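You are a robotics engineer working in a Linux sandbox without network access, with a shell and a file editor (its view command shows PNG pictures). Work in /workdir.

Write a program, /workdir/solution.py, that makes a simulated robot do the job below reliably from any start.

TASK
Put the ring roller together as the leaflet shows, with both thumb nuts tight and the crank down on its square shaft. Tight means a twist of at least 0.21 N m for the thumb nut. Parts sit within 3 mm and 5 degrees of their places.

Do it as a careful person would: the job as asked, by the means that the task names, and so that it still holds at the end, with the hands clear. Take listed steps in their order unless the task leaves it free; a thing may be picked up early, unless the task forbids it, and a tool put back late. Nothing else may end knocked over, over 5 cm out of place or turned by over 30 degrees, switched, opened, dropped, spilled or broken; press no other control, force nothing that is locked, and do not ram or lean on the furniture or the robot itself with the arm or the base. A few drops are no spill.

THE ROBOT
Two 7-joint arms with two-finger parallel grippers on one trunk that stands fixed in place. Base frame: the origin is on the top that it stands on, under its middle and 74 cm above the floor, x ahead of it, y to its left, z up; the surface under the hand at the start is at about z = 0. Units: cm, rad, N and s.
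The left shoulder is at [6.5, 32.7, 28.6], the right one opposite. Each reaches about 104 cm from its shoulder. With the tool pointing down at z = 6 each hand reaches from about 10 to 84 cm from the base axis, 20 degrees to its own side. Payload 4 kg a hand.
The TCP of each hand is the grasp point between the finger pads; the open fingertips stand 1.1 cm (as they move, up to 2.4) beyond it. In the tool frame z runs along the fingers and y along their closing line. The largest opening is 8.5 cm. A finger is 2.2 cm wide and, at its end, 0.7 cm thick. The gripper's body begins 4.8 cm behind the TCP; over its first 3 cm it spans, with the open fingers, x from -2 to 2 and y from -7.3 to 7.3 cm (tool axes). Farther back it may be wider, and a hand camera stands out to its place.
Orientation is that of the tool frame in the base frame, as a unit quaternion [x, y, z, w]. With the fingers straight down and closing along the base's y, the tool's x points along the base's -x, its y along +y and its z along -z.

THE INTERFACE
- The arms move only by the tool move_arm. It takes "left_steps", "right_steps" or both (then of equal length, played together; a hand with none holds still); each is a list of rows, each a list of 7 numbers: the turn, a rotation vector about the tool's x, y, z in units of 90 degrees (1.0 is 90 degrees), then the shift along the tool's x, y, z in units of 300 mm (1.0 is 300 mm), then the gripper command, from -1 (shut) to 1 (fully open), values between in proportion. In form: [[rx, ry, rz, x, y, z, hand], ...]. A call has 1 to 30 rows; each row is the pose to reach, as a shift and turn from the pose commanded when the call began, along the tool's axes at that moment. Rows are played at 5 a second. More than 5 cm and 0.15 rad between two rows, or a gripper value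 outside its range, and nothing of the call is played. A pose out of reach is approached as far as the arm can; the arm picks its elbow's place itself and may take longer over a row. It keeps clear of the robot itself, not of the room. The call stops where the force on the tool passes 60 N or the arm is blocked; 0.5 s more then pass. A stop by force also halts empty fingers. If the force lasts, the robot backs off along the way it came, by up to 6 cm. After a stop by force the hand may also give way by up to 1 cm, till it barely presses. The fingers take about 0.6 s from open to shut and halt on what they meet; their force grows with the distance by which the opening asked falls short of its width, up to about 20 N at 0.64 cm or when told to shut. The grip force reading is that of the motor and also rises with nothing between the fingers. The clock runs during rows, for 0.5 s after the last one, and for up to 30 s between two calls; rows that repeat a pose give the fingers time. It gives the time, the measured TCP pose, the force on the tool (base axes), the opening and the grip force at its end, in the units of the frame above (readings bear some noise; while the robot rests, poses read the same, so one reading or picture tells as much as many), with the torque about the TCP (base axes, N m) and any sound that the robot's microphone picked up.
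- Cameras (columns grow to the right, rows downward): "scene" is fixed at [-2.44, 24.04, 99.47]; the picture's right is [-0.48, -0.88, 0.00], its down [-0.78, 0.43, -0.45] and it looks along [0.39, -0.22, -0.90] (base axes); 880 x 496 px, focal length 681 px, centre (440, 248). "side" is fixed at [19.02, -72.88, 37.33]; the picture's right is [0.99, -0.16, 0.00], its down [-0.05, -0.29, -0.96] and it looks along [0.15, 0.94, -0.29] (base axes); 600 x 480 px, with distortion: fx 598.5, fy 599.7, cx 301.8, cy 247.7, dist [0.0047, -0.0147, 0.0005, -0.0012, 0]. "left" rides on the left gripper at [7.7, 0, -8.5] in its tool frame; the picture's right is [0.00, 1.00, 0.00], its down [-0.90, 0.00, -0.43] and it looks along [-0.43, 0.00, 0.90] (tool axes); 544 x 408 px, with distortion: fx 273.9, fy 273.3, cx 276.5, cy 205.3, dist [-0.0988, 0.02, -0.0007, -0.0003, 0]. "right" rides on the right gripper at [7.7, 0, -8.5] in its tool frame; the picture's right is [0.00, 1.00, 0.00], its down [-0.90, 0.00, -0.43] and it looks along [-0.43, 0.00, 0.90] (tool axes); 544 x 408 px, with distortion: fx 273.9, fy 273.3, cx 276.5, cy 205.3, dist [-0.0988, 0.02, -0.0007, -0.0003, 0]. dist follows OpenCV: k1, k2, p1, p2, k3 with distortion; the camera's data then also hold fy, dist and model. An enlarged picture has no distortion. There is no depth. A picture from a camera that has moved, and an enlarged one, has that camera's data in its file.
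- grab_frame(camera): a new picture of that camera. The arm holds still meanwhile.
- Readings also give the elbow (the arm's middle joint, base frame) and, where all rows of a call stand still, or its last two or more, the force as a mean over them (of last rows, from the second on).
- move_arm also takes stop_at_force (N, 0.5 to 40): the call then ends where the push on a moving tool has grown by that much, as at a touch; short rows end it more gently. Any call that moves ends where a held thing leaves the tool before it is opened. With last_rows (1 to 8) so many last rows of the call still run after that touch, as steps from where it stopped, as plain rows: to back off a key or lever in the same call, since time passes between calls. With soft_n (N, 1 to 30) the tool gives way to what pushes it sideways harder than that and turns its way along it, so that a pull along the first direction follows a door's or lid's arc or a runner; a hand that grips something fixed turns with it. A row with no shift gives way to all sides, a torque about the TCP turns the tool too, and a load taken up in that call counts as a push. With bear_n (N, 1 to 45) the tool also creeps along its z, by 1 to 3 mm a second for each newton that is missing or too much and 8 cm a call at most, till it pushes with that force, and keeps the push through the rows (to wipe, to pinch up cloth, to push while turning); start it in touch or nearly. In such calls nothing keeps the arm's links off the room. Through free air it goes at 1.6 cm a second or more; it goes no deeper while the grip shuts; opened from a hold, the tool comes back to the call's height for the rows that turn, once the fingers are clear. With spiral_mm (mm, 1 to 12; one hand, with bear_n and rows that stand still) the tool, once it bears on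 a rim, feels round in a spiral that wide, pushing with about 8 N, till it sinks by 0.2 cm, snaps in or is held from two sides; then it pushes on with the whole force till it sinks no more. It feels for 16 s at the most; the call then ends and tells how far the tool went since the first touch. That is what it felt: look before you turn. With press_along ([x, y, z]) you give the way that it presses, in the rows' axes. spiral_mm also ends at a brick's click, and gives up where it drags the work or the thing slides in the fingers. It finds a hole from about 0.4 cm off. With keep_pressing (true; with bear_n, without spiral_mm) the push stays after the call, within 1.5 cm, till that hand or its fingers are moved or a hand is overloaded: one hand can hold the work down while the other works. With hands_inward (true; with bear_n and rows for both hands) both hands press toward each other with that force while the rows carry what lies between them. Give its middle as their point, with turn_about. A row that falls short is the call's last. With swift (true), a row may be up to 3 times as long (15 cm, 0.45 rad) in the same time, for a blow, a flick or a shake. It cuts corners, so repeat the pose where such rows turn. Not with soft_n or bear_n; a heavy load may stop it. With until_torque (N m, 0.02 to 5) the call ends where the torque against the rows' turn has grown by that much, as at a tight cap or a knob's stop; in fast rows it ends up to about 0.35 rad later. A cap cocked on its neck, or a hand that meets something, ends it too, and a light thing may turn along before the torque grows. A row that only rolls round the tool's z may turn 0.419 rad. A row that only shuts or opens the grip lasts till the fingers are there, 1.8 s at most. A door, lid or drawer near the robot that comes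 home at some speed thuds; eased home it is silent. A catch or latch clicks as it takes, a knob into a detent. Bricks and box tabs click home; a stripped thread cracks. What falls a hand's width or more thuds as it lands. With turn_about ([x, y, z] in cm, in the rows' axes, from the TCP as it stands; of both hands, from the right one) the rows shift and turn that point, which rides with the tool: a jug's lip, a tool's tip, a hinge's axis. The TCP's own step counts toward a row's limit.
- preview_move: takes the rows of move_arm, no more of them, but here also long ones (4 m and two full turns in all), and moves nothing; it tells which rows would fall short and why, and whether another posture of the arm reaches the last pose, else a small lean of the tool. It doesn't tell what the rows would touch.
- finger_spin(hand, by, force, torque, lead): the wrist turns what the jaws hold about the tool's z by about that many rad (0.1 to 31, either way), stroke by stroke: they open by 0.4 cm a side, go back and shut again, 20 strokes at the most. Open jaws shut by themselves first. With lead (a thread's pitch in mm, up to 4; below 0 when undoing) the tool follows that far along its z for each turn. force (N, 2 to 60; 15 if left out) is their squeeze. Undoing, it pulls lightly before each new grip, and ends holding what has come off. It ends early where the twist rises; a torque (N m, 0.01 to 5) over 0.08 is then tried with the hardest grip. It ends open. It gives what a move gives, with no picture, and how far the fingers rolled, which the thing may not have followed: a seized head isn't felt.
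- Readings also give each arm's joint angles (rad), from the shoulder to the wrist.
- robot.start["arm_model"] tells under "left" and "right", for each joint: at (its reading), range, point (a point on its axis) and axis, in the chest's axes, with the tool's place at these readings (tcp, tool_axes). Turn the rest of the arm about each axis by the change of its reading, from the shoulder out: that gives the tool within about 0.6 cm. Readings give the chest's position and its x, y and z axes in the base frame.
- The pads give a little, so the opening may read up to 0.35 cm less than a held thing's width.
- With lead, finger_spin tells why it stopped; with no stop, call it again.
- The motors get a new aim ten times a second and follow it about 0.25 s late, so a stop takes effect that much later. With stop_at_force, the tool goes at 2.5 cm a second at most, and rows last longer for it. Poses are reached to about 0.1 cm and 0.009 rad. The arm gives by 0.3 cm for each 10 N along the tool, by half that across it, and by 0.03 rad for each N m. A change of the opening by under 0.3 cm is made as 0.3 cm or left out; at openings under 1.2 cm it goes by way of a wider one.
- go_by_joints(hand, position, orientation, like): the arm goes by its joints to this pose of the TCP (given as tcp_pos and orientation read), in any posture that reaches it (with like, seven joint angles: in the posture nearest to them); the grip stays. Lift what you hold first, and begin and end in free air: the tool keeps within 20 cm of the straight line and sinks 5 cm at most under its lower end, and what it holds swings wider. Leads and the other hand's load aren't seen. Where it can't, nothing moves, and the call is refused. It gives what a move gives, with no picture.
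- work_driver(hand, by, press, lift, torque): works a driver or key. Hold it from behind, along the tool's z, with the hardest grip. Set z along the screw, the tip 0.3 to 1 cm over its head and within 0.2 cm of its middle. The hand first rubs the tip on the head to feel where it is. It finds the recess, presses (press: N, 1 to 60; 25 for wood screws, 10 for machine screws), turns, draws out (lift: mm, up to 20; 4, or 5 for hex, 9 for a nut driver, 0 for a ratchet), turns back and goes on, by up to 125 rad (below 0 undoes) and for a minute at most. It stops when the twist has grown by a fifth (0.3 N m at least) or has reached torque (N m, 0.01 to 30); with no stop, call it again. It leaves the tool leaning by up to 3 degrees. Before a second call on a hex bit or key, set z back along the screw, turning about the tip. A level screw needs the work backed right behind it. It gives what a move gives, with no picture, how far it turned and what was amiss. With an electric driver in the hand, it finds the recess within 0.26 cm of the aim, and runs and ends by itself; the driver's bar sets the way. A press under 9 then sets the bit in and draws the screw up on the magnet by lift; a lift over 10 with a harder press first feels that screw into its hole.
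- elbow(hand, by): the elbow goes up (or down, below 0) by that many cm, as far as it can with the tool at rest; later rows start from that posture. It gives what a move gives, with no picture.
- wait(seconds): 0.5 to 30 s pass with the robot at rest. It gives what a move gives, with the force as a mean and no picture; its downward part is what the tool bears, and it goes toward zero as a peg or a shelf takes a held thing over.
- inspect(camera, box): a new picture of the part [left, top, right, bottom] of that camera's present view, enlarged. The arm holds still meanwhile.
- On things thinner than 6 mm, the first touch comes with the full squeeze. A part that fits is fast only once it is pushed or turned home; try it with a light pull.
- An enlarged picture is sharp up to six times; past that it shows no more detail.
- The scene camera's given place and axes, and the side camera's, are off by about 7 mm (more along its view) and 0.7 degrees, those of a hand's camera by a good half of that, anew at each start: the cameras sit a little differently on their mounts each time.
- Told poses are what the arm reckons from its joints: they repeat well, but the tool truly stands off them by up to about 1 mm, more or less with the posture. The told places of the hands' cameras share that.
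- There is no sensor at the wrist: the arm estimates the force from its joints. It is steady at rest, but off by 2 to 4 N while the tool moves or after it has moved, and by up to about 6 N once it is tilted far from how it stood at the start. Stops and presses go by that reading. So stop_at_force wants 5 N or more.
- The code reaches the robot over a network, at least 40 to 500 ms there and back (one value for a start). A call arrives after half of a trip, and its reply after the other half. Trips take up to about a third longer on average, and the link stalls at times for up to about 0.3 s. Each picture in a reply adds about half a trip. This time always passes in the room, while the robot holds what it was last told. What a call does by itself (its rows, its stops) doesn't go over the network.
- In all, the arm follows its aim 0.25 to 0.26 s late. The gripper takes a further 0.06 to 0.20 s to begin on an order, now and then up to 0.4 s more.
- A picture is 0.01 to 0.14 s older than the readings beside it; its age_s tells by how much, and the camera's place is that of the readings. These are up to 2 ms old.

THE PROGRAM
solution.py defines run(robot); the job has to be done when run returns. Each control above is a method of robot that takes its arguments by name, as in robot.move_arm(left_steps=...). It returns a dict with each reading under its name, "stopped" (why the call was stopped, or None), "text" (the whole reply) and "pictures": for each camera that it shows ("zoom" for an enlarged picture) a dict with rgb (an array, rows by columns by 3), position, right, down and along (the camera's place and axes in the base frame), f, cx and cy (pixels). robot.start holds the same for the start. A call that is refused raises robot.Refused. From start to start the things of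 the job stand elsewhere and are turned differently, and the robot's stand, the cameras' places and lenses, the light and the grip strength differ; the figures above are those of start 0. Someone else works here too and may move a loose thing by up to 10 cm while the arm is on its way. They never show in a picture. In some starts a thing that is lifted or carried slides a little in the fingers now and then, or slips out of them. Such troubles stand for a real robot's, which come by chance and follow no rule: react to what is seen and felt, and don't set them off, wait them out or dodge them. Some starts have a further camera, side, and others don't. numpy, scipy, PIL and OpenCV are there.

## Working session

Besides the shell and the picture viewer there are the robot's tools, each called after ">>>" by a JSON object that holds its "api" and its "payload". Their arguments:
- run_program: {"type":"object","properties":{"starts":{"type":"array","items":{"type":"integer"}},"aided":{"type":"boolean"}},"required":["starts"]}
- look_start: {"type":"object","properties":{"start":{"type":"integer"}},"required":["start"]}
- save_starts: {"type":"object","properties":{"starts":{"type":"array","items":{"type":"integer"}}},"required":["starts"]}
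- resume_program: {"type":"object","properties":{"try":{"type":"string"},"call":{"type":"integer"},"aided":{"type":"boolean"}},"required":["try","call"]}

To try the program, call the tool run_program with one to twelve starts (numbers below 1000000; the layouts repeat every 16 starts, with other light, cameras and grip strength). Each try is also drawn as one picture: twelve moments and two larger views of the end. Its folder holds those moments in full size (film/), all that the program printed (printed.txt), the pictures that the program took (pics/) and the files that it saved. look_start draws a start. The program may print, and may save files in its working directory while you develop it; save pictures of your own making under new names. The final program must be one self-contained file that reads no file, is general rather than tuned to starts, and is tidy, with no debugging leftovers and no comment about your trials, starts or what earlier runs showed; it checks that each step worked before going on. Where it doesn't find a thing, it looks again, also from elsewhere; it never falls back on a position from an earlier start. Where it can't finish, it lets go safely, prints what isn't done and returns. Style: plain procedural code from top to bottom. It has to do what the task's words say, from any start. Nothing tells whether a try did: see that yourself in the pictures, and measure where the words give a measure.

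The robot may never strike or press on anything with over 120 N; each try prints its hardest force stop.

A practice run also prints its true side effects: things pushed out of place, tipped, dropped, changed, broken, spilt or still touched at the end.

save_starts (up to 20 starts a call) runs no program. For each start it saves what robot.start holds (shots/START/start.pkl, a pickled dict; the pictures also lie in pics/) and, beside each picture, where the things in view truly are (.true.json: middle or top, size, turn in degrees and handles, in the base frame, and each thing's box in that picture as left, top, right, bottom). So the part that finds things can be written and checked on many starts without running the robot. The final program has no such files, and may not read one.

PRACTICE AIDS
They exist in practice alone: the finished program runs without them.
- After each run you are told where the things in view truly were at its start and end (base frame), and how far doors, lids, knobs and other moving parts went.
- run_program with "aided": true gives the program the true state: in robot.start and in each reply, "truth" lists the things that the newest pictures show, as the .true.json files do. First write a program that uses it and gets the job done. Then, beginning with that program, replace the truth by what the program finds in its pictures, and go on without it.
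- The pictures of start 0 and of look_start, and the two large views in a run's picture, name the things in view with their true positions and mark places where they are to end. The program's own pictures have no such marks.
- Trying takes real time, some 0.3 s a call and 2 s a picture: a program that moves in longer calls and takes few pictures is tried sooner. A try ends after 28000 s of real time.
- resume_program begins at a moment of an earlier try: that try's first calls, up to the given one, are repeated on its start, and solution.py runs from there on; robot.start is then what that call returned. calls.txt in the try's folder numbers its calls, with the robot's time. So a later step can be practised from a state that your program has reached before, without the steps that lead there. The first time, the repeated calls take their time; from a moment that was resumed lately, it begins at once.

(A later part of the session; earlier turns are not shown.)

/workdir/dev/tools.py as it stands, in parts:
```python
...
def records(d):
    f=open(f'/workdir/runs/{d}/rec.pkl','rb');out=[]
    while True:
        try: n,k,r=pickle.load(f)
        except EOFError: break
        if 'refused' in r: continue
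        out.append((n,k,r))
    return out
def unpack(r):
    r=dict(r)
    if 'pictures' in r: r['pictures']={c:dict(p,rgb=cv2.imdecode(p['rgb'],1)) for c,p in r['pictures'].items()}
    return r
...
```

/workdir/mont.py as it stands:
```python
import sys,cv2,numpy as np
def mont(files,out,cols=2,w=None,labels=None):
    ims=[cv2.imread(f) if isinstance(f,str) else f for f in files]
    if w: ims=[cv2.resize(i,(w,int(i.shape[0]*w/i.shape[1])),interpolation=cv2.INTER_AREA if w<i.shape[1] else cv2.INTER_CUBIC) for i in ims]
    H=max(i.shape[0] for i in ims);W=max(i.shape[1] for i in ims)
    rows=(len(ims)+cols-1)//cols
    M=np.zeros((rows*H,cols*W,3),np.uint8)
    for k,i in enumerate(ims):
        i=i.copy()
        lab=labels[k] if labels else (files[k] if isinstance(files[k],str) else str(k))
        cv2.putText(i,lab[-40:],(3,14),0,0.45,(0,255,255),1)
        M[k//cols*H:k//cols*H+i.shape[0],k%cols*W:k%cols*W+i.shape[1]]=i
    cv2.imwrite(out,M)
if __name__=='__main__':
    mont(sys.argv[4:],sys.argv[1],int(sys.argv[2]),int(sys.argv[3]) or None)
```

View /workdir/v/a.png

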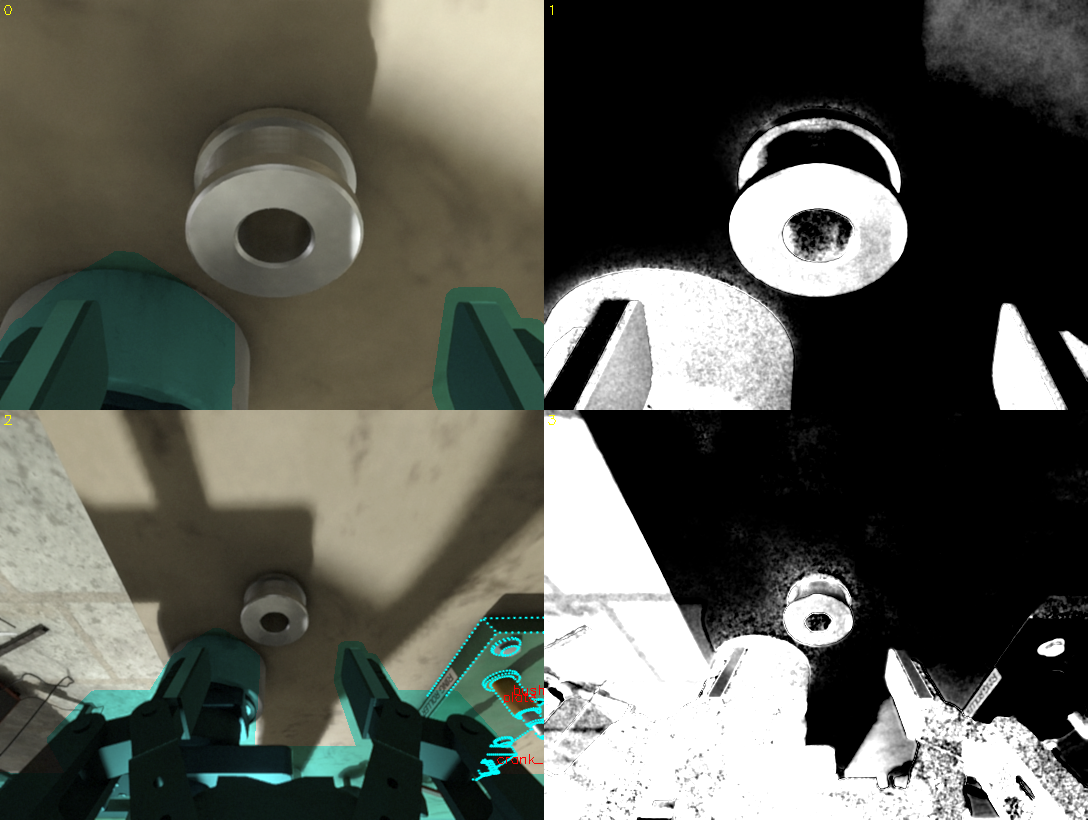

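```bash
cd /workdir && sed -n '/STEP 2/,$p' runs/009_start8/log.txt | grep -v '<settle>\|<search> cpu [0-9.]* \[\]\|inspect\|<carry>\|<close_on>' | cut -c1-420 | awk 'NR<40 || NR>95'
```

```text
[ 170.5] === STEP 2 roller after call 109
[ 170.5]   <survey> cpu 0.0 ['roller[17.72 12.72  1.5 ] t0 h-0 q0.83 s1.00', 'roller[48.05 46.58  1.5 ] t0 h-0 q0.77 s1.00']
[ 170.5]   <best_plan> cpu 0.1 roller right c0.2 open7.0 w5.0 g[-0.    0.    2.29] tilt 0/0 goal[28.19 10.58  2.1 ] t0 h-15
[ 170.5]   <best_plan> cpu 0.1 roller right c0.2 open7.0 w5.0 g[-0.    0.    2.29] tilt 0/0 goal[28.19 10.58  2.1 ] t0 h-15
[ 172.8] #110 move_arm right 5  p [17.72, 12.71, 9.27] w 6.96 F [0.1, -1.9, 0.5] Mz -0.11 q [ 0.9  0.7 -0.6  1.7  0.5  0.9  0. ]  
[ 172.8]   <best_plan> cpu 0.1 roller right c0.1 open7.0 w5.0 g[-0.    0.    2.29] tilt 0/0 goal[28.19 10.58  2.1 ] t0 h-15
[ 176.5] #112 move_arm right 2 {'stop_at_force': 12} p [17.69, 12.8, 2.33] w 6.96 F [0.0, -0.9, 2.0] Mz 0.02 q [ 1.   0.9 -0.6  1.8  0.6  0.7 -0. ]  
[ 178.2] #113 move_arm right 1  p [17.71, 12.83, 2.35] w 5.01 F [-0.5, -1.1, 2.0] Mz 0.03 q [ 1.   0.9 -0.6  1.8  0.6  0.7 -0. ]  
[ 178.2]   <pick> cpu 0.4 True
[ 179.8] #114 move_arm right 5  p [28.21, 10.54, 11.53] w 5.01 F [-0.1, -0.9, -2.5] Mz -0.1 q [ 0.7  0.7 -0.6  1.6  0.5  1.   0.1]  
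[ 179.8]   <measure_held> True change in tool frame [ 0.01 -0.41  0.01 -0.09 -0.15  0.12] [0.65 0.33 0.42 0.29 0.31 0.35]
[ 179.8]   <plate_shift> cpu 0.1 [-0.02 -0.02 -0.04 -0.11 -0.1   0.03]
[ 184.1] #117 move_arm right 2 {'stop_at_force': 10} p [28.23, 10.65, 5.24] w 5.01 F [0.4, 0.2, -0.4] Mz -0.01 q [ 0.8  0.8 -0.6  1.7  0.6  0.8  0. ] stopped in row 2 (right hand): the force on the tool changed by as much as was asked; the commanded pose now lies on the row's line, as far along as the tool got stopped in row 2 (right hand): the force on the tool changed by as much as was asked; the commanded pose now
[ 184.8] #118 move_arm right 1  p [28.23, 10.64, 5.25] w 5.01 F [-0.2, 2.3, -1.5] Mz -0.01 q [ 0.8  0.8 -0.6  1.7  0.6  0.8  0. ]  
[ 184.8]   <measure_held> True change in tool frame [-0.01  1.41  0.02 -0.09  0.06  0.02] [0.71 0.6 ]
[ 184.8]   <offset> cpu 0.0 (array([0.07, 0.7 , 1.19]), array([0.05, 0.04]), 'h 0.0')
[ 184.8]   <lower_onto_seat> cpu 0.8 True
[ 186.1] #120 move_arm right 1  p [28.3, 10.55, 5.28] w 6.04 F [-0.8, -0.3, 1.0] Mz 0.0 q [ 0.8  0.8 -0.6  1.7  0.6  0.8  0. ]  
[ 187.4] #121 move_arm right 3  p [28.18, 10.53, 12.29] w 6.04 F [-1.2, -0.1, -1.0] Mz 0.03 q [ 0.7  0.7 -0.6  1.6  0.5  1.   0.1]  
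[ 187.4]   <plate_shift> cpu 0.0 [-0.08 -0.02 -0.01 -0.08 -0.07  0.01]
[ 187.4]   <offset> cpu 0.0 (array([0.05, 0.66, 2.2 ]), array([0.01, 0.05]), 'h 0.7')
[ 187.4]   <confirm> cpu 0.3 (False, 'roller[28.14 10.45  4.25] t0 h-13 q0.76 s0.99')
[ 187.4]   <survey> cpu 0.0 ['roller[48.05 46.58  1.5 ] t0 h-0 q0.77 s1.00', 'roller[28.14 10.45  4.25] t0 h-13 q0.76 s0.99']
[ 187.4]   <best_plan> cpu 0.2 roller right c0.5 open7.0 w5.0 g[-0.    0.    2.29] tilt 0/0 goal[18. 10.  0.] t0 h0
[ 187.4]   <best_plan> cpu 0.2 roller right c0.5 open7.0 w5.0 g[-0.    0.    2.29] tilt 0/0 goal[18. 10.  0.] t0 h0
[ 189.7] #124 move_arm right 1  p [28.22, 10.39, 12.02] w 7.05 F [0.0, 0.2, 3.4] Mz 0.01 q [ 0.7  0.7 -0.6  1.6  0.5  1.   0.1]  
[ 189.7]   <best_plan> cpu 0.2 roller right c0.5 open7.0 w5.0 g[-0.    0.    2.29] tilt 0/0 goal[18. 10.  0.] t0 h0
[ 194.0] #126 move_arm right 2 {'stop_at_force': 12} p [28.06, 10.4, 4.99] w 7.05 F [-1.0, 0.2, 0.0] Mz -0.05 q [ 0.8  0.8 -0.5  1.7  0.6  0.8  0. ]  
[ 196.2] #127 move_arm right 1  p [28.1, 10.41, 4.99] w 4.97 F [0.2, -1.4, 0.6] Mz -0.09 q [ 0.8  0.8 -0.5  1.7  0.6  0.8  0. ]  
[ 196.2]   <pick> cpu 1.2 True
[ 196.2]   <best_plan> cpu 0.0 roller right c0.5 open8.5 w5.0 g[-0.    0.    2.29] tilt 0/0 goal[18. 10.  0.] t0 h0
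[ 198.7] #128 move_arm right 5  p [18.09, 10.02, 5.33] w 4.97 F [-2.5, -1.5, -1.3] Mz -0.11 q [ 0.9  0.8 -0.6  1.8  0.6  0.7 -0. ]  
[ 198.7]   <measure_held> True change in tool frame [ 0.02  0.35 -0.    0.1  -0.12  0.01] [0.67 0.3  0.37 0.34 0.24 0.32]
[ 200.9] #130 move_arm right 1 {'stop_at_force': 8} p [18.07, 9.86, 2.22] w 4.97 F [0.0, 0.9, -0.1] Mz -0.01 q [ 0.9  0.8 -0.5  1.8  0.7  0.7 -0. ]  
[ 201.8] #131 move_arm right 1  p [18.09, 9.92, 2.31] w 5.92 F [0.3, 1.1, 1.5] Mz 0.0 q [ 0.9  0.8 -0.5  1.8  0.7  0.7 -0. ]  
[ 203.1] #132 move_arm right 3  p [18.08, 9.97, 9.33] w 5.92 F [0.2, 0.5, 0.4] Mz -0.04 q [ 0.9  0.7 -0.6  1.8  0.6  0.8  0. ]  
[ 203.1]   <set_down> cpu 0.9 None
[ 203.1]   <set_aside> cpu 2.4 True
[ 203.1]   <survey> cpu 0.0 ['roller[48.05 46.58  1.5 ] t0 h-0 q0.77 s1.00', 'roller[17.92  9.97  1.5 ] t0 h0 q0.70 s1.00']
[ 276.1]   <plate_shift> cpu 0.0 [-0.09 -0.07  0.04 -0.1  -0.    0.09]
[ 279.9] #176 move_arm right 2 {'stop_at_force': 10} p [28.15, 1.42, 4.59] w 4.91 F [0.5, -1.5, -2.5] Mz -0.05 q [ 0.7  0.7 -0.4  2.   0.5  0.6 -0.7]  
[ 280.7] #177 move_arm right 1  p [28.17, 1.4, 4.59] w 4.91 F [0.7, -1.6, -3.0] Mz -0.03 q [ 0.7  0.7 -0.4  2.   0.5  0.6 -0.7]  
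[ 280.7]   <measure_held> True change in tool frame [-0.11  0.17  0.   -0.03 -0.02  0.01] [0.74 0.61]
[ 280.7]   <offset> cpu 0.0 (array([0.13, 0.01, 0.11]), array([-0.08, -0.09]), 'h -0.0')
[ 280.7]   <lower_onto_seat> cpu 0.4 True
[ 281.9] #179 move_arm right 1  p [28.18, 1.42, 4.61] w 5.88 F [0.8, -1.4, 0.3] Mz -0.04 q [ 0.7  0.7 -0.4  2.   0.5  0.6 -0.7]  
[ 283.2] #180 move_arm right 3  p [28.16, 1.35, 11.65] w 5.88 F [-0.9, -2.4, 0.0] Mz 0.04 q [ 0.6  0.5 -0.5  1.9  0.4  0.8 -0.6]  
[ 283.2]   <plate_shift> cpu 0.0 [-0.07 -0.05  0.   -0.09 -0.02  0.07]
[ 283.2]   <offset> cpu 0.0 (array([0.05, 0.07, 0.06]), array([-0.02, -0.04]), 'h 0.6')
[ 283.2]   <confirm> cpu 0.2 (True, 'roller[28.21  1.58  3.6 ] t0 h-14 q0.84 s0.98')
[ 283.2] === STEP 4 drive after call 182
[ 283.2]   <survey> cpu 0.0 ['drive[ 47.35 -33.52   4.45] t0 h63 q0.64 s1.00']
[ 283.2]   <best_plan> cpu 0.1 drive right c0.9 open7.0 w5.0 g[-0.   -0.    4.69] tilt 0/0 goal[34.6  6.1  0.3] t0 h90
[ 283.2]   <best_plan> cpu 0.1 drive right c0.9 open7.0 w5.0 g[-0.   -0.    4.69] tilt 0/0 goal[34.6  6.1  0.3] t0 h90
[ 286.6] #183 move_arm right 11  p [47.44, -33.51, 11.71] w 6.99 F [-0.9, 0.2, -0.2] Mz -0.05 q [-0.1  0.5 -0.2  1.9  0.1  0.8 -0.6]  
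[ 286.6]   <best_plan> cpu 0.1 drive right c0.6 open7.0 w5.0 g[-0.   -0.    4.69] tilt 0/0 goal[34.6  6.1  0.3] t0 h90
[ 290.4] #185 move_arm right 2 {'stop_at_force': 12} p [47.15, -33.32, 4.71] w 6.99 F [-0.3, -0.3, -0.1] Mz -0.02 q [-0.1  0.6 -0.1  2.   0.2  0.5 -0.6]  
[ 292.0] #186 move_arm right 1  p [47.17, -33.35, 4.72] w 4.97 F [-2.4, 0.4, 0.3] Mz -0.03 q [-0.1  0.6 -0.1  2.   0.2  0.6 -0.6]  
[ 292.0]   <pick> cpu 0.5 True
[ 295.6] #187 move_arm right 11  p [34.58, 5.99, 8.44] w 4.97 F [1.0, 0.1, -5.2] Mz 0.02 q [ 0.8  0.7 -0.2  1.7  0.2  0.8 -1.1]  
[ 295.6]   <measure_held> True change in tool frame [-0.65 -0.18 -0.06  0.09 -0.21  0.16] [0.77 0.42]
[ 295.6]   <plate_shift> cpu 0.0 [-0.06 -0.   -0.02 -0.08  0.02  0.05]
[ 298.0] #190 move_arm right 1 {'stop_at_force': 10} p [34.36, 5.95, 5.29] w 4.97 F [-0.3, 0.3, -3.0] Mz -0.05 q [ 0.8  0.7 -0.3  1.7  0.3  0.7 -1.2]  
[ 298.7] #191 move_arm right 1  p [34.35, 5.95, 5.28] w 4.97 F [0.0, 0.5, -3.5] Mz -0.06 q [ 0.8  0.7 -0.3  1.7  0.3  0.7 -1.2]  
[ 298.7]   <measure_held> True change in tool frame [ 0.01 -0.24  0.15  0.06  0.05  0.01] [0.76 0.43]
[ 298.7]   <offset> cpu 0.0 (array([0.03, 0.08, 0.14]), array([-0.02,  0.02]), 'h 0.1')
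[ 298.7]   <lower_onto_seat> cpu 0.4 True
[ 300.9] #193 move_arm right 1  p [34.35, 5.94, 5.28] w 6.01 F [-0.1, 0.5, 1.1] Mz -0.15 q [ 0.8  0.7 -0.3  1.7  0.3  0.7 -1.2]  
[ 302.1] #194 move_arm right 3  p [34.33, 5.86, 12.2] w 6.01 F [0.1, -1.5, -0.1] Mz -0.05 q [ 0.7  0.6 -0.3  1.7  0.2  0.9 -1.1]  
[ 302.1]   <plate_shift> cpu 0.1 [-0.07 -0.02 -0.01 -0.12 -0.04  0.05]
[ 302.1]   <offset> cpu 0.0 (array([ 0.04, -0.  ,  0.12]), array([ 0.03, -0.03]), 'h -0.8')
[ 302.1]   <confirm> cpu 0.3 (True, 'drive[34.6   6.1   4.75] t0 h89 q0.76 s1.00')
[ 302.1] === STEP 5 bridge after call 196
[ 302.1]   <survey> cpu 0.0 ['bridge[ 28.54 -14.36   0.52] t0 h-15 q0.81 s1.00']
[ 302.1]   <best_plan> cpu 0.0 bridge right c1.1 open5.2 w3.2 g[ 3.   -0.    2.48] tilt 0/0 goal[28.2   6.08  5.3 ] t0 h0
[ 302.1]   <best_plan> cpu 0.0 bridge right c1.1 open5.2 w3.2 g[ 3.   -0.    2.48] tilt 0/0 goal[28.2   6.08  5.3 ] t0 h0
[ 304.5] #197 move_arm right 6  p [28.06, -14.19, 9.63] w 5.2 F [1.2, -0.9, 0.2] Mz 0.05 q [ 0.5  0.4 -0.2  2.3  0.2  0.5 -1.1]  
[ 304.5]   <best_plan> cpu 0.0 bridge right c1.0 open5.2 w3.2 g[ 3.   -0.    2.48] tilt 0/0 goal[28.2   6.08  5.3 ] t0 h0
[ 309.0] #199 move_arm right 2 {'stop_at_force': 12} p [28.13, -14.25, 2.52] w 5.2 F [-0.4, 0.8, 1.5] Mz 0.03 q [ 0.6  0.6 -0.1  2.4  0.2  0.2 -1.2]  
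[ 310.1] #200 move_arm right 1  p [28.13, -14.28, 2.53] w 3.2 F [-0.8, -1.3, 0.9] Mz 0.02 q [ 0.6  0.6 -0.1  2.4  0.2  0.2 -1.2]  
[ 310.1]   <pick> cpu 1.0 True
[ 312.9] #201 move_arm right 7  p [31.17, 6.06, 13.59] w 3.2 F [-0.3, -1.1, -4.8] Mz -0.07 q [ 0.8  0.6 -0.3  1.7  0.2  0.9 -1.2]  
[ 312.9]   <measure_held> True change in tool frame [ 0.01 -0.05 -0.22  0.   -0.09  0.09] [0.77 0.53]
[ 312.9]   <plate_shift> cpu 0.1 [-0.02  0.   -0.03 -0.08 -0.01  0.08]
[ 316.9] #204 move_arm right 2 {'stop_at_force': 10} p [31.1, 6.04, 8.07] w 3.2 F [0.6, -0.9, -2.4] Mz -0.01 q [ 0.8  0.7 -0.3  1.8  0.2  0.8 -1.2]  
[ 317.7] #205 move_arm right 1  p [31.1, 6.04, 8.07] w 3.2 F [1.1, -1.3, -2.3] Mz 0.0 q [ 0.8  0.7 -0.3  1.8  0.2  0.8 -1.2]  
[ 317.7]   <measure_held> True change in tool frame [-0.02  0.37 -0.14 -0.03 -0.05 -0.  ] [0.76 0.76]
[ 317.7]   <offset> cpu 0.0 (array([0.1 , 0.11, 0.32]), array([-0.04,  0.1 ]), 'h 0.1')
[ 317.7]   <lower_onto_seat> cpu 0.5 True
[ 318.9] #207 move_arm right 1  p [31.07, 6.09, 8.1] w 4.16 F [-0.5, 0.0, 1.1] Mz -0.07 q [ 0.8  0.7 -0.3  1.8  0.2  0.8 -1.2]  
[ 320.2] #208 move_arm right 3  p [31.12, 6.07, 15.15] w 4.16 F [-1.8, -1.2, -0.1] Mz 0.11 q [ 0.8  0.6 -0.3  1.7  0.2  0.9 -1.2]  
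[ 320.2]   <plate_shift> cpu 0.1 [ 0.01  0.03 -0.04 -0.05 -0.    0.06]
[ 320.2]   <offset> cpu 0.0 (array([0.09, 0.03, 0.95]), array([-0.04,  0.08]), 'h 0.0')
[ 320.2]   <confirm> cpu 0.2 (True, 'bridge[31.55  6.09  5.8 ] t0 h0 q0.79 s0.86')
[ 320.2] === STEP 6 nut after call 210
[ 320.2]   <survey> cpu 0.0 ['nut[40.14 19.46  0.75] t0 h-1 q0.77 s1.00', 'nut[16.84 36.39  0.75] t0 h-0 q0.79 s1.00']
[ 320.2]   <best_plan> cpu 0.1 nut right c2.9 open4.4 w3.0 g[0.   0.   2.55] tilt 0/0 goal[28.19 10.58  6.3 ] t0 h0
[ 320.2]   <best_plan> cpu 0.0 nut right c2.9 open4.4 w3.0 g[0.   0.   2.55] tilt 0/0 goal[28.19 10.58  6.3 ] t0 h0
[ 323.0] #211 move_arm right 8  p [16.84, 36.36, 9.49] w 4.49 F [0.0, -1.4, 1.4] Mz -0.14 q [ 1.4  1.2 -0.3  0.5  0.3  1.5 -1.2]  
[ 323.0]   <best_plan> cpu 0.0 nut right c2.7 open4.4 w3.0 g[0.   0.   2.55] tilt 0/0 goal[28.19 10.58  6.3 ] t0 h15
[ 326.6] #213 move_arm right 3 {'stop_at_force': 12} p [16.84, 36.45, 2.53] w 4.49 F [1.2, -0.7, 1.2] Mz -0.02 q [ 1.3  1.3 -0.3  0.6  0.3  1.3 -1.2]  
[ 328.3] #214 move_arm right 1  p [16.84, 36.45, 2.57] w 3.0 F [0.4, -0.7, 0.3] Mz -0.03 q [ 1.3  1.3 -0.3  0.6  0.3  1.3 -1.2]  
[ 328.3]   <pick> cpu 0.3 True
[ 330.9] #215 move_arm right 9  p [28.22, 10.64, 11.93] w 3.0 F [-0.2, -1.8, 0.6] Mz -0.07 q [ 0.8  0.7 -0.4  1.6  0.3  0.9 -0.8]  
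[ 330.9]   <measure_held> True change in tool frame [-0.03  0.12 -0.    0.13 -0.16  0.1 ] [0.85 0.86]
[ 330.9]   <plate_shift> cpu 0.1 [-0.05 -0.05 -0.01 -0.08  0.02  0.11]
[ 333.0] #218 move_arm right 1 {'stop_at_force': 10} p [28.1, 10.45, 9.92] w 3.04 F [0.9, 1.5, -2.4] Mz -0.01 q [ 0.9  0.7 -0.4  1.7  0.3  0.9 -0.9] stopped in row 1 (right hand): the force on the tool changed by as much as was asked; the commanded pose now lies on the row's line, as far along as the tool got stopped in row 1 (right hand): the force on the tool changed by as much as was asked; the commanded pose now 
[ 333.8] #219 move_arm right 1  p [28.08, 10.46, 10.0] w 3.04 F [0.7, -3.8, -1.2] Mz 0.0 q [ 0.8  0.7 -0.4  1.6  0.3  0.9 -0.9]  
[ 333.8]   <measure_held> True change in tool frame [ 0.03 -0.16  0.01  0.02  0.   -0.  ] [0.85 0.85]
[ 333.8]   <offset> cpu 0.0 (array([0.08, 0.95, 0.22]), array([0.05, 0.06]), 'h -0.0')
[ 333.8]   <lower_onto_seat> cpu 0.4 True
[ 397.4] #221 finger_spin right 0 {'hand': 'right', 'by': 25, 'lead': 1.5, 'torque': 0.3} p [28.25, 10.53, 9.63] w 4.56 F [-1.5, -0.2, 1.7] Mz 0.01 q [ 1.5  0.7  0.7  1.7 -0.6  0.9 -3.1]  fingers rolled: 15.533 | strokes: 6
[ 397.4]   <offset> cpu 0.0 (array([0.26, 0.68, 0.4 ]), array([-0.03, -0.26]), 'h -170.4')
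[ 456.9] #222 finger_spin right 0 {'hand': 'right', 'by': 25, 'lead': 1.5, 'torque': 0.3} p [28.2, 10.5, 9.37] w 4.56 F [-0.6, -0.8, 0.1] Mz 0.09 q [ 1.5  0.7  0.7  1.7 -0.6  0.9 -3.1]  fingers rolled: 12.566 | strokes: 5
[ 456.9]   <offset> cpu 0.0 (array([0.29, 0.42, 0.36]), array([-0.06, -0.28]), 'h -170.7')
[ 522.6] #223 finger_spin right 0 {'hand': 'right', 'by': 25, 'lead': 1.5, 'torque': 0.3} p [28.2, 10.5, 9.25] w 4.6 F [-1.0, -0.8, 0.1] Mz -0.05 q [ 1.4  0.7  0.5  1.7 -0.4  0.9 -2.2] the twist at the wrist rose to the torque asked for fingers rolled: 9.721 | strokes: 7 | stopped: the twist at the wrist rose to the torque asked for
[ 522.6]   <offset> cpu 0.0 (array([0.27, 0.3 , 0.3 ]), array([ 0.14, -0.23]), 'h -111.7')
[ 523.6] #224 move_arm right 1  p [28.2, 10.5, 9.25] w 5.6 F [-0.9, -0.9, 0.1] Mz -0.04 q [ 1.4  0.7  0.5  1.7 -0.4  0.9 -2.2]  
[ 524.9] #225 move_arm right 3  p [28.16, 10.47, 16.32] w 5.6 F [0.2, -1.5, -0.2] Mz -0.13 q [ 1.4  0.6  0.5  1.6 -0.3  1.  -2.2]  
[ 524.9]   <plate_shift> cpu 0.1 [ 0.06  0.03  0.04 -0.02 -0.01  0.03]
[ 524.9]   <offset> cpu 0.0 (array([0.04, 0.13, 0.39]), array([ 0.03, -0.04]), 'h 0.0')
[ 524.9]   <confirm> cpu 0.2 (True, 'nut[28.19 10.58  7.05] t0 h15 q0.86 s1.00')
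[ 530.1] #228 move_arm right 20  p [20.1, -64.08, 32.53] w 5.6 F [-0.2, -0.5, 0.7] Mz -0.04 q [-0.1  0.1  1.3  1.7 -0.1  1.4  0.2]  
```

```bash
cd /workdir && python - <<'E'
import sys; sys.path.insert(0,'dev')
from tools import *
R=records('009_start8')
for i,(n,k,r) in enumerate(R):
    if n=='finger_spin':
        print(i,k); print(r['text']); print({a:b for a,b in r.items() if a not in('text','pictures','truth')})
print(R[0][2]['arm_model']['left'])
E
cat runs/009_start8/printed.txt
```

```text
221 {'hand': 'right', 'by': 25, 'lead': 1.5, 'torque': 0.3}
clock: 397.4
left_tcp_pos: [20.02, 63.99, 32.38]
left_orientation: [0.844, 0.536, 0.0, 0.001]
left_force: [-0.2, -1.0, -0.2]
left_mean force: [-0.2, -0.94, -0.16]
left_moment: [0.15, -0.03, -0.02]
left_gripper_width: 5.84
left_grasp_force: 0.1
left_joint angles: [-1.141, 0.082, 0.01, 1.719, -0.002, 1.342, 0.021]
left_elbow: [7.01, 36.43, 70.51]
right_tcp_pos: [28.25, 10.53, 9.63]
right_orientation: [-0.34, 0.941, 0.003, -0.002]
right_force: [-1.5, -0.2, 1.7]
right_mean force: [-1.34, -0.18, 1.62]
right_moment: [0.14, -0.35, 0.01]
right_gripper_width: 4.56
right_grasp_force: 0.0
right_joint angles: [1.51, 0.733, 0.677, 1.676, -0.559, 0.935, -3.063]
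right_elbow: [8.4, -4.59, 59.61]
chest position: [-0.0, -0.0, 28.59]
chest axes: [[1.0, 0.0, 0.0], [0.0, 1.0, 0.0], [0.0, 0.0, 1.0]]
fingers rolled: 15.533
strokes: 6
{'stopped': None, 'clock': 397.4, 'left_tcp_pos': [20.02, 63.99, 32.38], 'left_orientation': [0.844, 0.536, 0.0, 0.001], 'left_force': [-0.2, -1.0, -0.2], 'left_mean force': [-0.2, -0.94, -0.16], 'left_moment': [0.15, -0.03, -0.02], 'left_gripper_width': 5.84, 'left_grasp_force': 0.1, 'left_joint angles': [-1.141, 0.082, 0.01, 1.719, -0.002, 1.342, 0.021], 'left_elbow': [7.01, 36.43, 70.51], 'right_tcp_pos': [28.25, 10.53, 9.63], 'right_orientation': [-0.34, 0.941, 0.003, -0.002], 'right_force': [-1.5, -0.2, 1.7], 'right_mean force': [-1.34, -0.18, 1.62], 'right_moment': [0.14, -0.35, 0.01], 'right_gripper_width': 4.56, 'right_grasp_force': 0.0, 'right_joint angles': [1.51, 0.733, 0.677, 1.676, -0.559, 0.935, -3.063], 'right_elbow': [8.4, -4.59, 59.61], 'chest position': [-0.0, -0.0, 28.59], 'chest axes': [[1.0, 0.0, 0.0], [0.0, 1.0, 0.0], [0.0, 0.0, 1.0]], 'fingers rolled': 15.533, 'strokes': 6}
222 {'hand': 'right', 'by': 25, 'lead': 1.5, 'torque': 0.3}
clock: 456.9
left_tcp_pos: [20.02, 63.99, 32.38]
left_orientation: [0.844, 0.536, 0.0, 0.001]
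left_force: [-0.1, -1.0, -0.1]
left_mean force: [-0.05, -1.05, -0.2]
left_moment: [0.16, 0.0, 0.0]
left_gripper_width: 5.84
left_grasp_force: 0.1
left_joint angles: [-1.141, 0.082, 0.01, 1.719, -0.002, 1.342, 0.021]
left_elbow: [7.01, 36.43, 70.51]
right_tcp_pos: [28.2, 10.5, 9.37]
right_orientation: [-0.337, 0.941, 0.002, 0.002]
right_force: [-0.6, -0.8, 0.1]
right_mean force: [-0.64, -0.92, -0.14]
right_moment: [0.19, -0.09, 0.09]
right_gripper_width: 4.56
right_grasp_force: 0.0
right_joint angles: [1.524, 0.738, 0.691, 1.684, -0.567, 0.925, -3.065]
right_elbow: [8.01, -4.4, 59.4]
chest position: [-0.0, -0.0, 28.59]
chest axes: [[1.0, 0.0, 0.0], [0.0, 1.0, 0.0], [0.0, 0.0, 1.0]]
fingers rolled: 12.566
strokes: 5
{'stopped': None, 'clock': 456.9, 'left_tcp_pos': [20.02, 63.99, 32.38], 'left_orientation': [0.844, 0.536, 0.0, 0.001], 'left_force': [-0.1, -1.0, -0.1], 'left_mean force': [-0.05, -1.05, -0.2], 'left_moment': [0.16, 0.0, 0.0], 'left_gripper_width': 5.84, 'left_grasp_force': 0.1, 'left_joint angles': [-1.141, 0.082, 0.01, 1.719, -0.002, 1.342, 0.021], 'left_elbow': [7.01, 36.43, 70.51], 'right_tcp_pos': [28.2, 10.5, 9.37], 'right_orientation': [-0.337, 0.941, 0.002, 0.002], 'right_force': [-0.6, -0.8, 0.1], 'right_mean force': [-0.64, -0.92, -0.14], 'right_moment': [0.19, -0.09, 0.09], 'right_gripper_width': 4.56, 'right_grasp_force': 0.0, 'right_joint angles': [1.524, 0.738, 0.691, 1.684, -0.567, 0.925, -3.065], 'right_elbow': [8.01, -4.4, 59.4], 'chest position': [-0.0, -0.0, 28.59], 'chest axes': [[1.0, 0.0, 0.0], [0.0, 1.0, 0.0], [0.0, 0.0, 1.0]], 'fingers rolled': 12.566, 'strokes': 5}
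223 {'hand': 'right', 'by': 25, 'lead': 1.5, 'torque': 0.3}
clock: 522.6
left_tcp_pos: [20.02, 63.99, 32.38]
left_orientation: [0.844, 0.536, 0.0, 0.001]
left_force: [-0.1, -1.1, -0.2]
left_mean force: [-0.12, -1.03, -0.26]
left_moment: [0.16, -0.03, -0.01]
left_gripper_width: 5.84
left_grasp_force: 0.0
left_joint angles: [-1.14, 0.082, 0.012, 1.719, -0.002, 1.342, 0.021]
left_elbow: [7.01, 36.43, 70.51]
right_tcp_pos: [28.2, 10.5, 9.25]
right_orientation: [0.757, -0.653, -0.001, -0.002]
right_force: [-1.0, -0.8, 0.1]
right_mean force: [-0.97, -0.83, 0.25]
right_moment: [0.18, -0.34, -0.05]
right_gripper_width: 4.6
right_grasp_force: 0.1
right_joint angles: [1.396, 0.693, 0.475, 1.681, -0.398, 0.86, -2.178]
right_elbow: [11.29, -6.4, 60.81]
chest position: [-0.0, -0.0, 28.59]
chest axes: [[1.0, 0.0, 0.0], [0.0, 1.0, 0.0], [0.0, 0.0, 1.0]]
fingers rolled: 9.721
strokes: 7
stopped: the twist at the wrist rose to the torque asked for
{'stopped': 'the twist at the wrist rose to the torque asked for', 'clock': 522.6, 'left_tcp_pos': [20.02, 63.99, 32.38], 'left_orientation': [0.844, 0.536, 0.0, 0.001], 'left_force': [-0.1, -1.1, -0.2], 'left_mean force': [-0.12, -1.03, -0.26], 'left_moment': [0.16, -0.03, -0.01], 'left_gripper_width': 5.84, 'left_grasp_force': 0.0, 'left_joint angles': [-1.14, 0.082, 0.012, 1.719, -0.002, 1.342, 0.021], 'left_elbow': [7.01, 36.43, 70.51], 'right_tcp_pos': [28.2, 10.5, 9.25], 'right_orientation': [0.757, -0.653, -0.001, -0.002], 'right_force': [-1.0, -0.8, 0.1], 'right_mean force': [-0.97, -0.83, 0.25], 'right_moment': [0.18, -0.34, -0.05], 'right_gripper_width': 4.6, 'right_grasp_force': 0.1, 'right_joint angles': [1.396, 0.693, 0.475, 1.681, -0.398, 0.86, -2.178], 'right_elbow': [11.29, -6.4, 60.81], 'chest position': [-0.0, -0.0, 28.59], 'chest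 axes': [[1.0, 0.0, 0.0], [0.0, 1.0, 0.0], [0.0, 0.0, 1.0]], 'fingers rolled': 9.721, 'strokes': 7}
{'at': [0.42848, 0.37263, 0.83549, 1.54531, -0.28047, 1.34739, -2.70683], 'range': [[-3.05433, 3.05433], [-2.19911, 2.19911], [-3.05433, 3.05433], [0.03491, 2.53073], [-3.05433, 3.05433], [-2.04204, 2.04204], [-3.05433, 3.05433]], 'point': [[6.0, 33.0, -12.83], [6.22, 33.49, 0.0], [13.46, 30.89, 19.6], [20.65, 27.13, 39.02], [39.31, 35.13, 34.25], [48.68, 39.47, 31.92], [48.7, 39.46, 15.17]], 'axis': [[0.0, 0.0, -1.0], [0.4155, 0.9096, 0.0], [0.3312, -0.1513, 0.9314], [-0.3496, 0.8971, 0.27], [0.8845, 0.411, -0.2205], [-0.4214, 0.9069, 0.0001], [0.0009, 0.0005, -1.0]], 'slides': [False, False, False, False, False, False, False], 'tcp': [48.72, 39.47, 0.97], 'tool_axes': [[-1.0, -0.0002, -0.0009], [-0.0002, 1.0, 0.0005], [0.0009, 0.0005, -1.0]]}
step 0 bush call 31 clock 53.4
step 1 bush call 82 clock 136.0
step 2 roller call 109 clock 170.5
step 3 roller call 166 clock 256.3
step 4 drive call 182 clock 283.2
step 5 bridge call 196 clock 302.1
step 6 nut call 210 clock 320.2
not done: nut
clock 530.1 real 1516
```

```bash
cd /workdir && sed -n '/#133 /,/STEP 3/p' runs/009_start8/log.txt | grep -v '<settle>\|<search> cpu [0-9.]* \[\]\|inspect\|<carry>\|<close_on>\|best_plan' | cut -c1-200; python - <<'E'
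import sys; sys.path.insert(0,'dev')
from tools import *
R=records('009_start8')
ims=[unpack(R[i][2])['pictures']['zoom']['rgb'][:,:,::-1] for i in (109,115,119,122,123,166)]
mont(ims,'/workdir/v/a.png',2,None,['109','115','119','122','123','166'])
for i in (109,122,123,166):
    print(i,[(t['name'],t['centre'],t['tilt']) for t in R[i][2].get('truth',[]) if 'bush' in t['name'] or 'grooved' in t['name']])
E
```

```text
[ 203.1]   <set_down> cpu 0.9 None
[ 203.1]   <set_aside> cpu 2.4 True
[ 203.1]   <survey> cpu 0.0 ['roller[48.05 46.58  1.5 ] t0 h-0 q0.77 s1.00', 'roller[17.92  9.97  1.5 ] t0 h0 q0.70 s1.00']
[ 209.0] #134 move_arm right 22  p [25.58, -58.34, 28.5] w 5.92 F [1.1, -2.6, 1.3] Mz 0.03 q [-0.6  0.1  0.3  1.9 -0.   1.2  0.3]  
[ 210.4] #135 move_arm right 4  p [19.98, -64.05, 32.63] w 5.92 F [1.5, 0.7, 0.0] Mz 0.06 q [-0.7  0.1  0.5  1.7 -0.   1.3  0.1]  
[ 213.9] #136 move_arm left 11  p [47.97, 46.59, 9.37] w 7.05 F [-0.7, -1.1, -1.5] Mz -0.05 q [-0.7  0.7 -0.6  1.8  0.5  0.8  0.2]  
[ 218.4] #138 move_arm left 2 {'stop_at_force': 12} p [48.54, 46.7, 2.29] w 7.05 F [-0.1, 0.2, 0.0] Mz -0.1 q [-0.6  0.8 -0.5  1.8  0.6  0.6  0.1]  
[ 220.0] #139 move_arm left 1  p [48.54, 46.67, 2.27] w 4.91 F [-0.4, 1.0, 0.5] Mz -0.03 q [-0.6  0.8 -0.5  1.8  0.6  0.6  0.1]  
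[ 220.0]   <pick> cpu 0.4 True
[ 221.2] #140 move_arm left 11  p [43.0, 36.97, 6.86] w 0.0 F [0.2, 0.8, -0.1] Mz -0.1 q [-0.5  0.6 -0.5  2.1  0.5  0.6 -0.1] stopped in row 4 (left hand): the held thing left the tool; the commanded 
[ 222.0] #141 move_arm left 1  p [42.97, 36.96, 6.89] w 0.0 F [0.1, -0.5, -0.4] Mz 0.0 q [-0.5  0.6 -0.5  2.1  0.5  0.6 -0.1]  
[ 222.0]   <lower_onto_seat> cpu 0.0 False
[ 222.0]   <set_down> cpu 0.0 None
[ 224.9] #142 move_arm left 11  p [19.9, 64.03, 32.61] w 0.0 F [-0.3, 0.6, -0.6] Mz -0.06 q [-1.3  0.1 -0.2  1.7  0.   1.3  0. ]  
[ 224.9]   <search> cpu 0.4 ['roller[47.96 46.69  1.5 ] t0 h0 q0.78 s1.00']
[ 224.9]   <survey> cpu 1.7 ['roller[17.92  9.97  1.5 ] t0 h0 q0.70 s1.00', 'roller[47.96 46.69  1.5 ] t0 h0 q0.78 s1.00']
[ 230.2] #146 move_arm left 9  p [47.97, 46.74, 9.29] w 7.05 F [0.1, -0.2, 0.5] Mz -0.05 q [-0.6  0.6 -0.4  1.8  0.3  0.8 -0.8]  
[ 230.2]   <pick> cpu 2.7 False
[ 235.4] #149 move_arm left 9  p [19.97, 64.0, 32.66] w 7.05 F [0.2, 0.2, -0.4] Mz -0.12 q [-1.3  0.1 -0.2  1.7  0.   1.4 -0. ]  
[ 235.4]   <search> cpu 0.4 ['roller[47.96 46.69  1.5 ] t0 h-0 q0.78 s1.00']
[ 235.4]   <survey> cpu 1.9 ['roller[17.92  9.97  1.5 ] t0 h0 q0.70 s1.00', 'roller[47.96 46.69  1.5 ] t0 h-0 q0.78 s1.00']
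[ 240.5] #153 move_arm left 11  p [47.96, 46.47, 9.19] w 7.05 F [-0.9, -1.2, 0.0] Mz -0.01 q [-0.7  0.7 -0.6  1.8  0.5  0.8  0.2]  
[ 244.9] #155 move_arm left 2 {'stop_at_force': 12} p [48.47, 46.88, 2.36] w 7.05 F [0.8, -0.4, 0.0] Mz 0.03 q [-0.6  0.8 -0.5  1.8  0.6  0.6  0.1]  
[ 246.4] #156 move_arm left 1  p [48.43, 46.86, 2.31] w 4.88 F [-0.2, 0.9, -0.2] Mz -0.05 q [-0.6  0.8 -0.5  1.8  0.6  0.6  0.1]  
[ 246.4]   <pick> cpu 0.3 True
[ 249.2] #157 move_arm left 11  p [28.09, 10.61, 11.59] w 4.88 F [0.0, -0.5, -3.2] Mz -0.06 q [ 0.2  0.4 -0.7  2.2  0.5  0.7 -0.5]  
[ 249.2]   <measure_held> True change in tool frame [-0.13  0.    0.04 -0.18 -0.12  0.14] [0.81 0.81]
[ 249.2]   <plate_shift> cpu 0.0 [ 0.03 -0.07  0.05  0.08  0.05 -0.  ]
[ 253.0] #160 move_arm left 2 {'stop_at_force': 10} p [28.39, 10.45, 4.59] w 4.84 F [0.9, 0.1, -2.8] Mz -0.1 q [ 0.4  0.6 -0.5  2.3  0.7  0.4 -0.7]  
[ 253.8] #161 move_arm left 1  p [28.39, 10.45, 4.59] w 4.84 F [1.1, 0.1, -3.0] Mz -0.12 q [ 0.4  0.6 -0.5  2.3  0.7  0.4 -0.7]  
[ 253.8]   <measure_held> True change in tool frame [-0.09  0.03 -0.   -0.05  0.    0.03] [0.84 0.83]
[ 253.8]   <offset> cpu 0.0 (array([0.08, 0.03, 0.08]), array([0.01, 0.08]), 'h 0.2')
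[ 253.8]   <lower_onto_seat> cpu 0.4 True
[ 255.0] #163 move_arm left 1  p [28.37, 10.45, 4.48] w 5.84 F [0.3, -0.2, -0.5] Mz -0.09 q [ 0.4  0.6 -0.5  2.3  0.7  0.4 -0.7]  
[ 256.3] #164 move_arm left 3  p [28.33, 10.4, 11.53] w 5.84 F [0.5, -0.6, -0.1] Mz -0.1 q [ 0.2  0.4 -0.7  2.2  0.5  0.7 -0.5]  
[ 256.3]   <plate_shift> cpu 0.1 [ 0.02 -0.05 -0.01  0.06  0.03 -0.01]
[ 256.3]   <offset> cpu 0.0 (array([0.1 , 0.08, 0.16]), array([0.04, 0.09]), 'h -0.9')
[ 256.3]   <confirm> cpu 0.2 (True, 'roller[28.19 10.58  3.6 ] t0 h-31 q0.91 s0.96')
[ 256.3] === STEP 3 roller after call 166
109 [('bronze bush', [28.2, 10.5, 3.8], 0), ('grooved roller', [17.8, 12.7, 1.5], 0), ('bronze bush', [28.2, 1.5, 3.8], 0), ('grooved roller', [48.3, 46.6, 1.5], 0)]
122 [('bronze bush', [28.2, 10.5, 3.8], 0), ('grooved roller', [28.2, 10.4, 4.4], 2), ('bronze bush', [28.2, 1.5, 3.8], 0), ('grooved roller', [48.3, 46.6, 1.5], 0)]
123 [('bronze bush', [28.2, 10.5, 3.8], 0), ('grooved roller', [28.2, 10.4, 4.4], 2), ('bronze bush', [28.2, 1.5, 3.8], 0), ('grooved roller', [48.3, 46.6, 1.5], 0)]
166 [('bronze bush', [28.2, 10.5, 3.8], 0), ('grooved roller', [18.1, 9.9, 1.5], 0), ('bronze bush', [28.2, 1.5, 3.8], 0), ('grooved roller', [28.3, 10.6, 3.8], 0)]
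```

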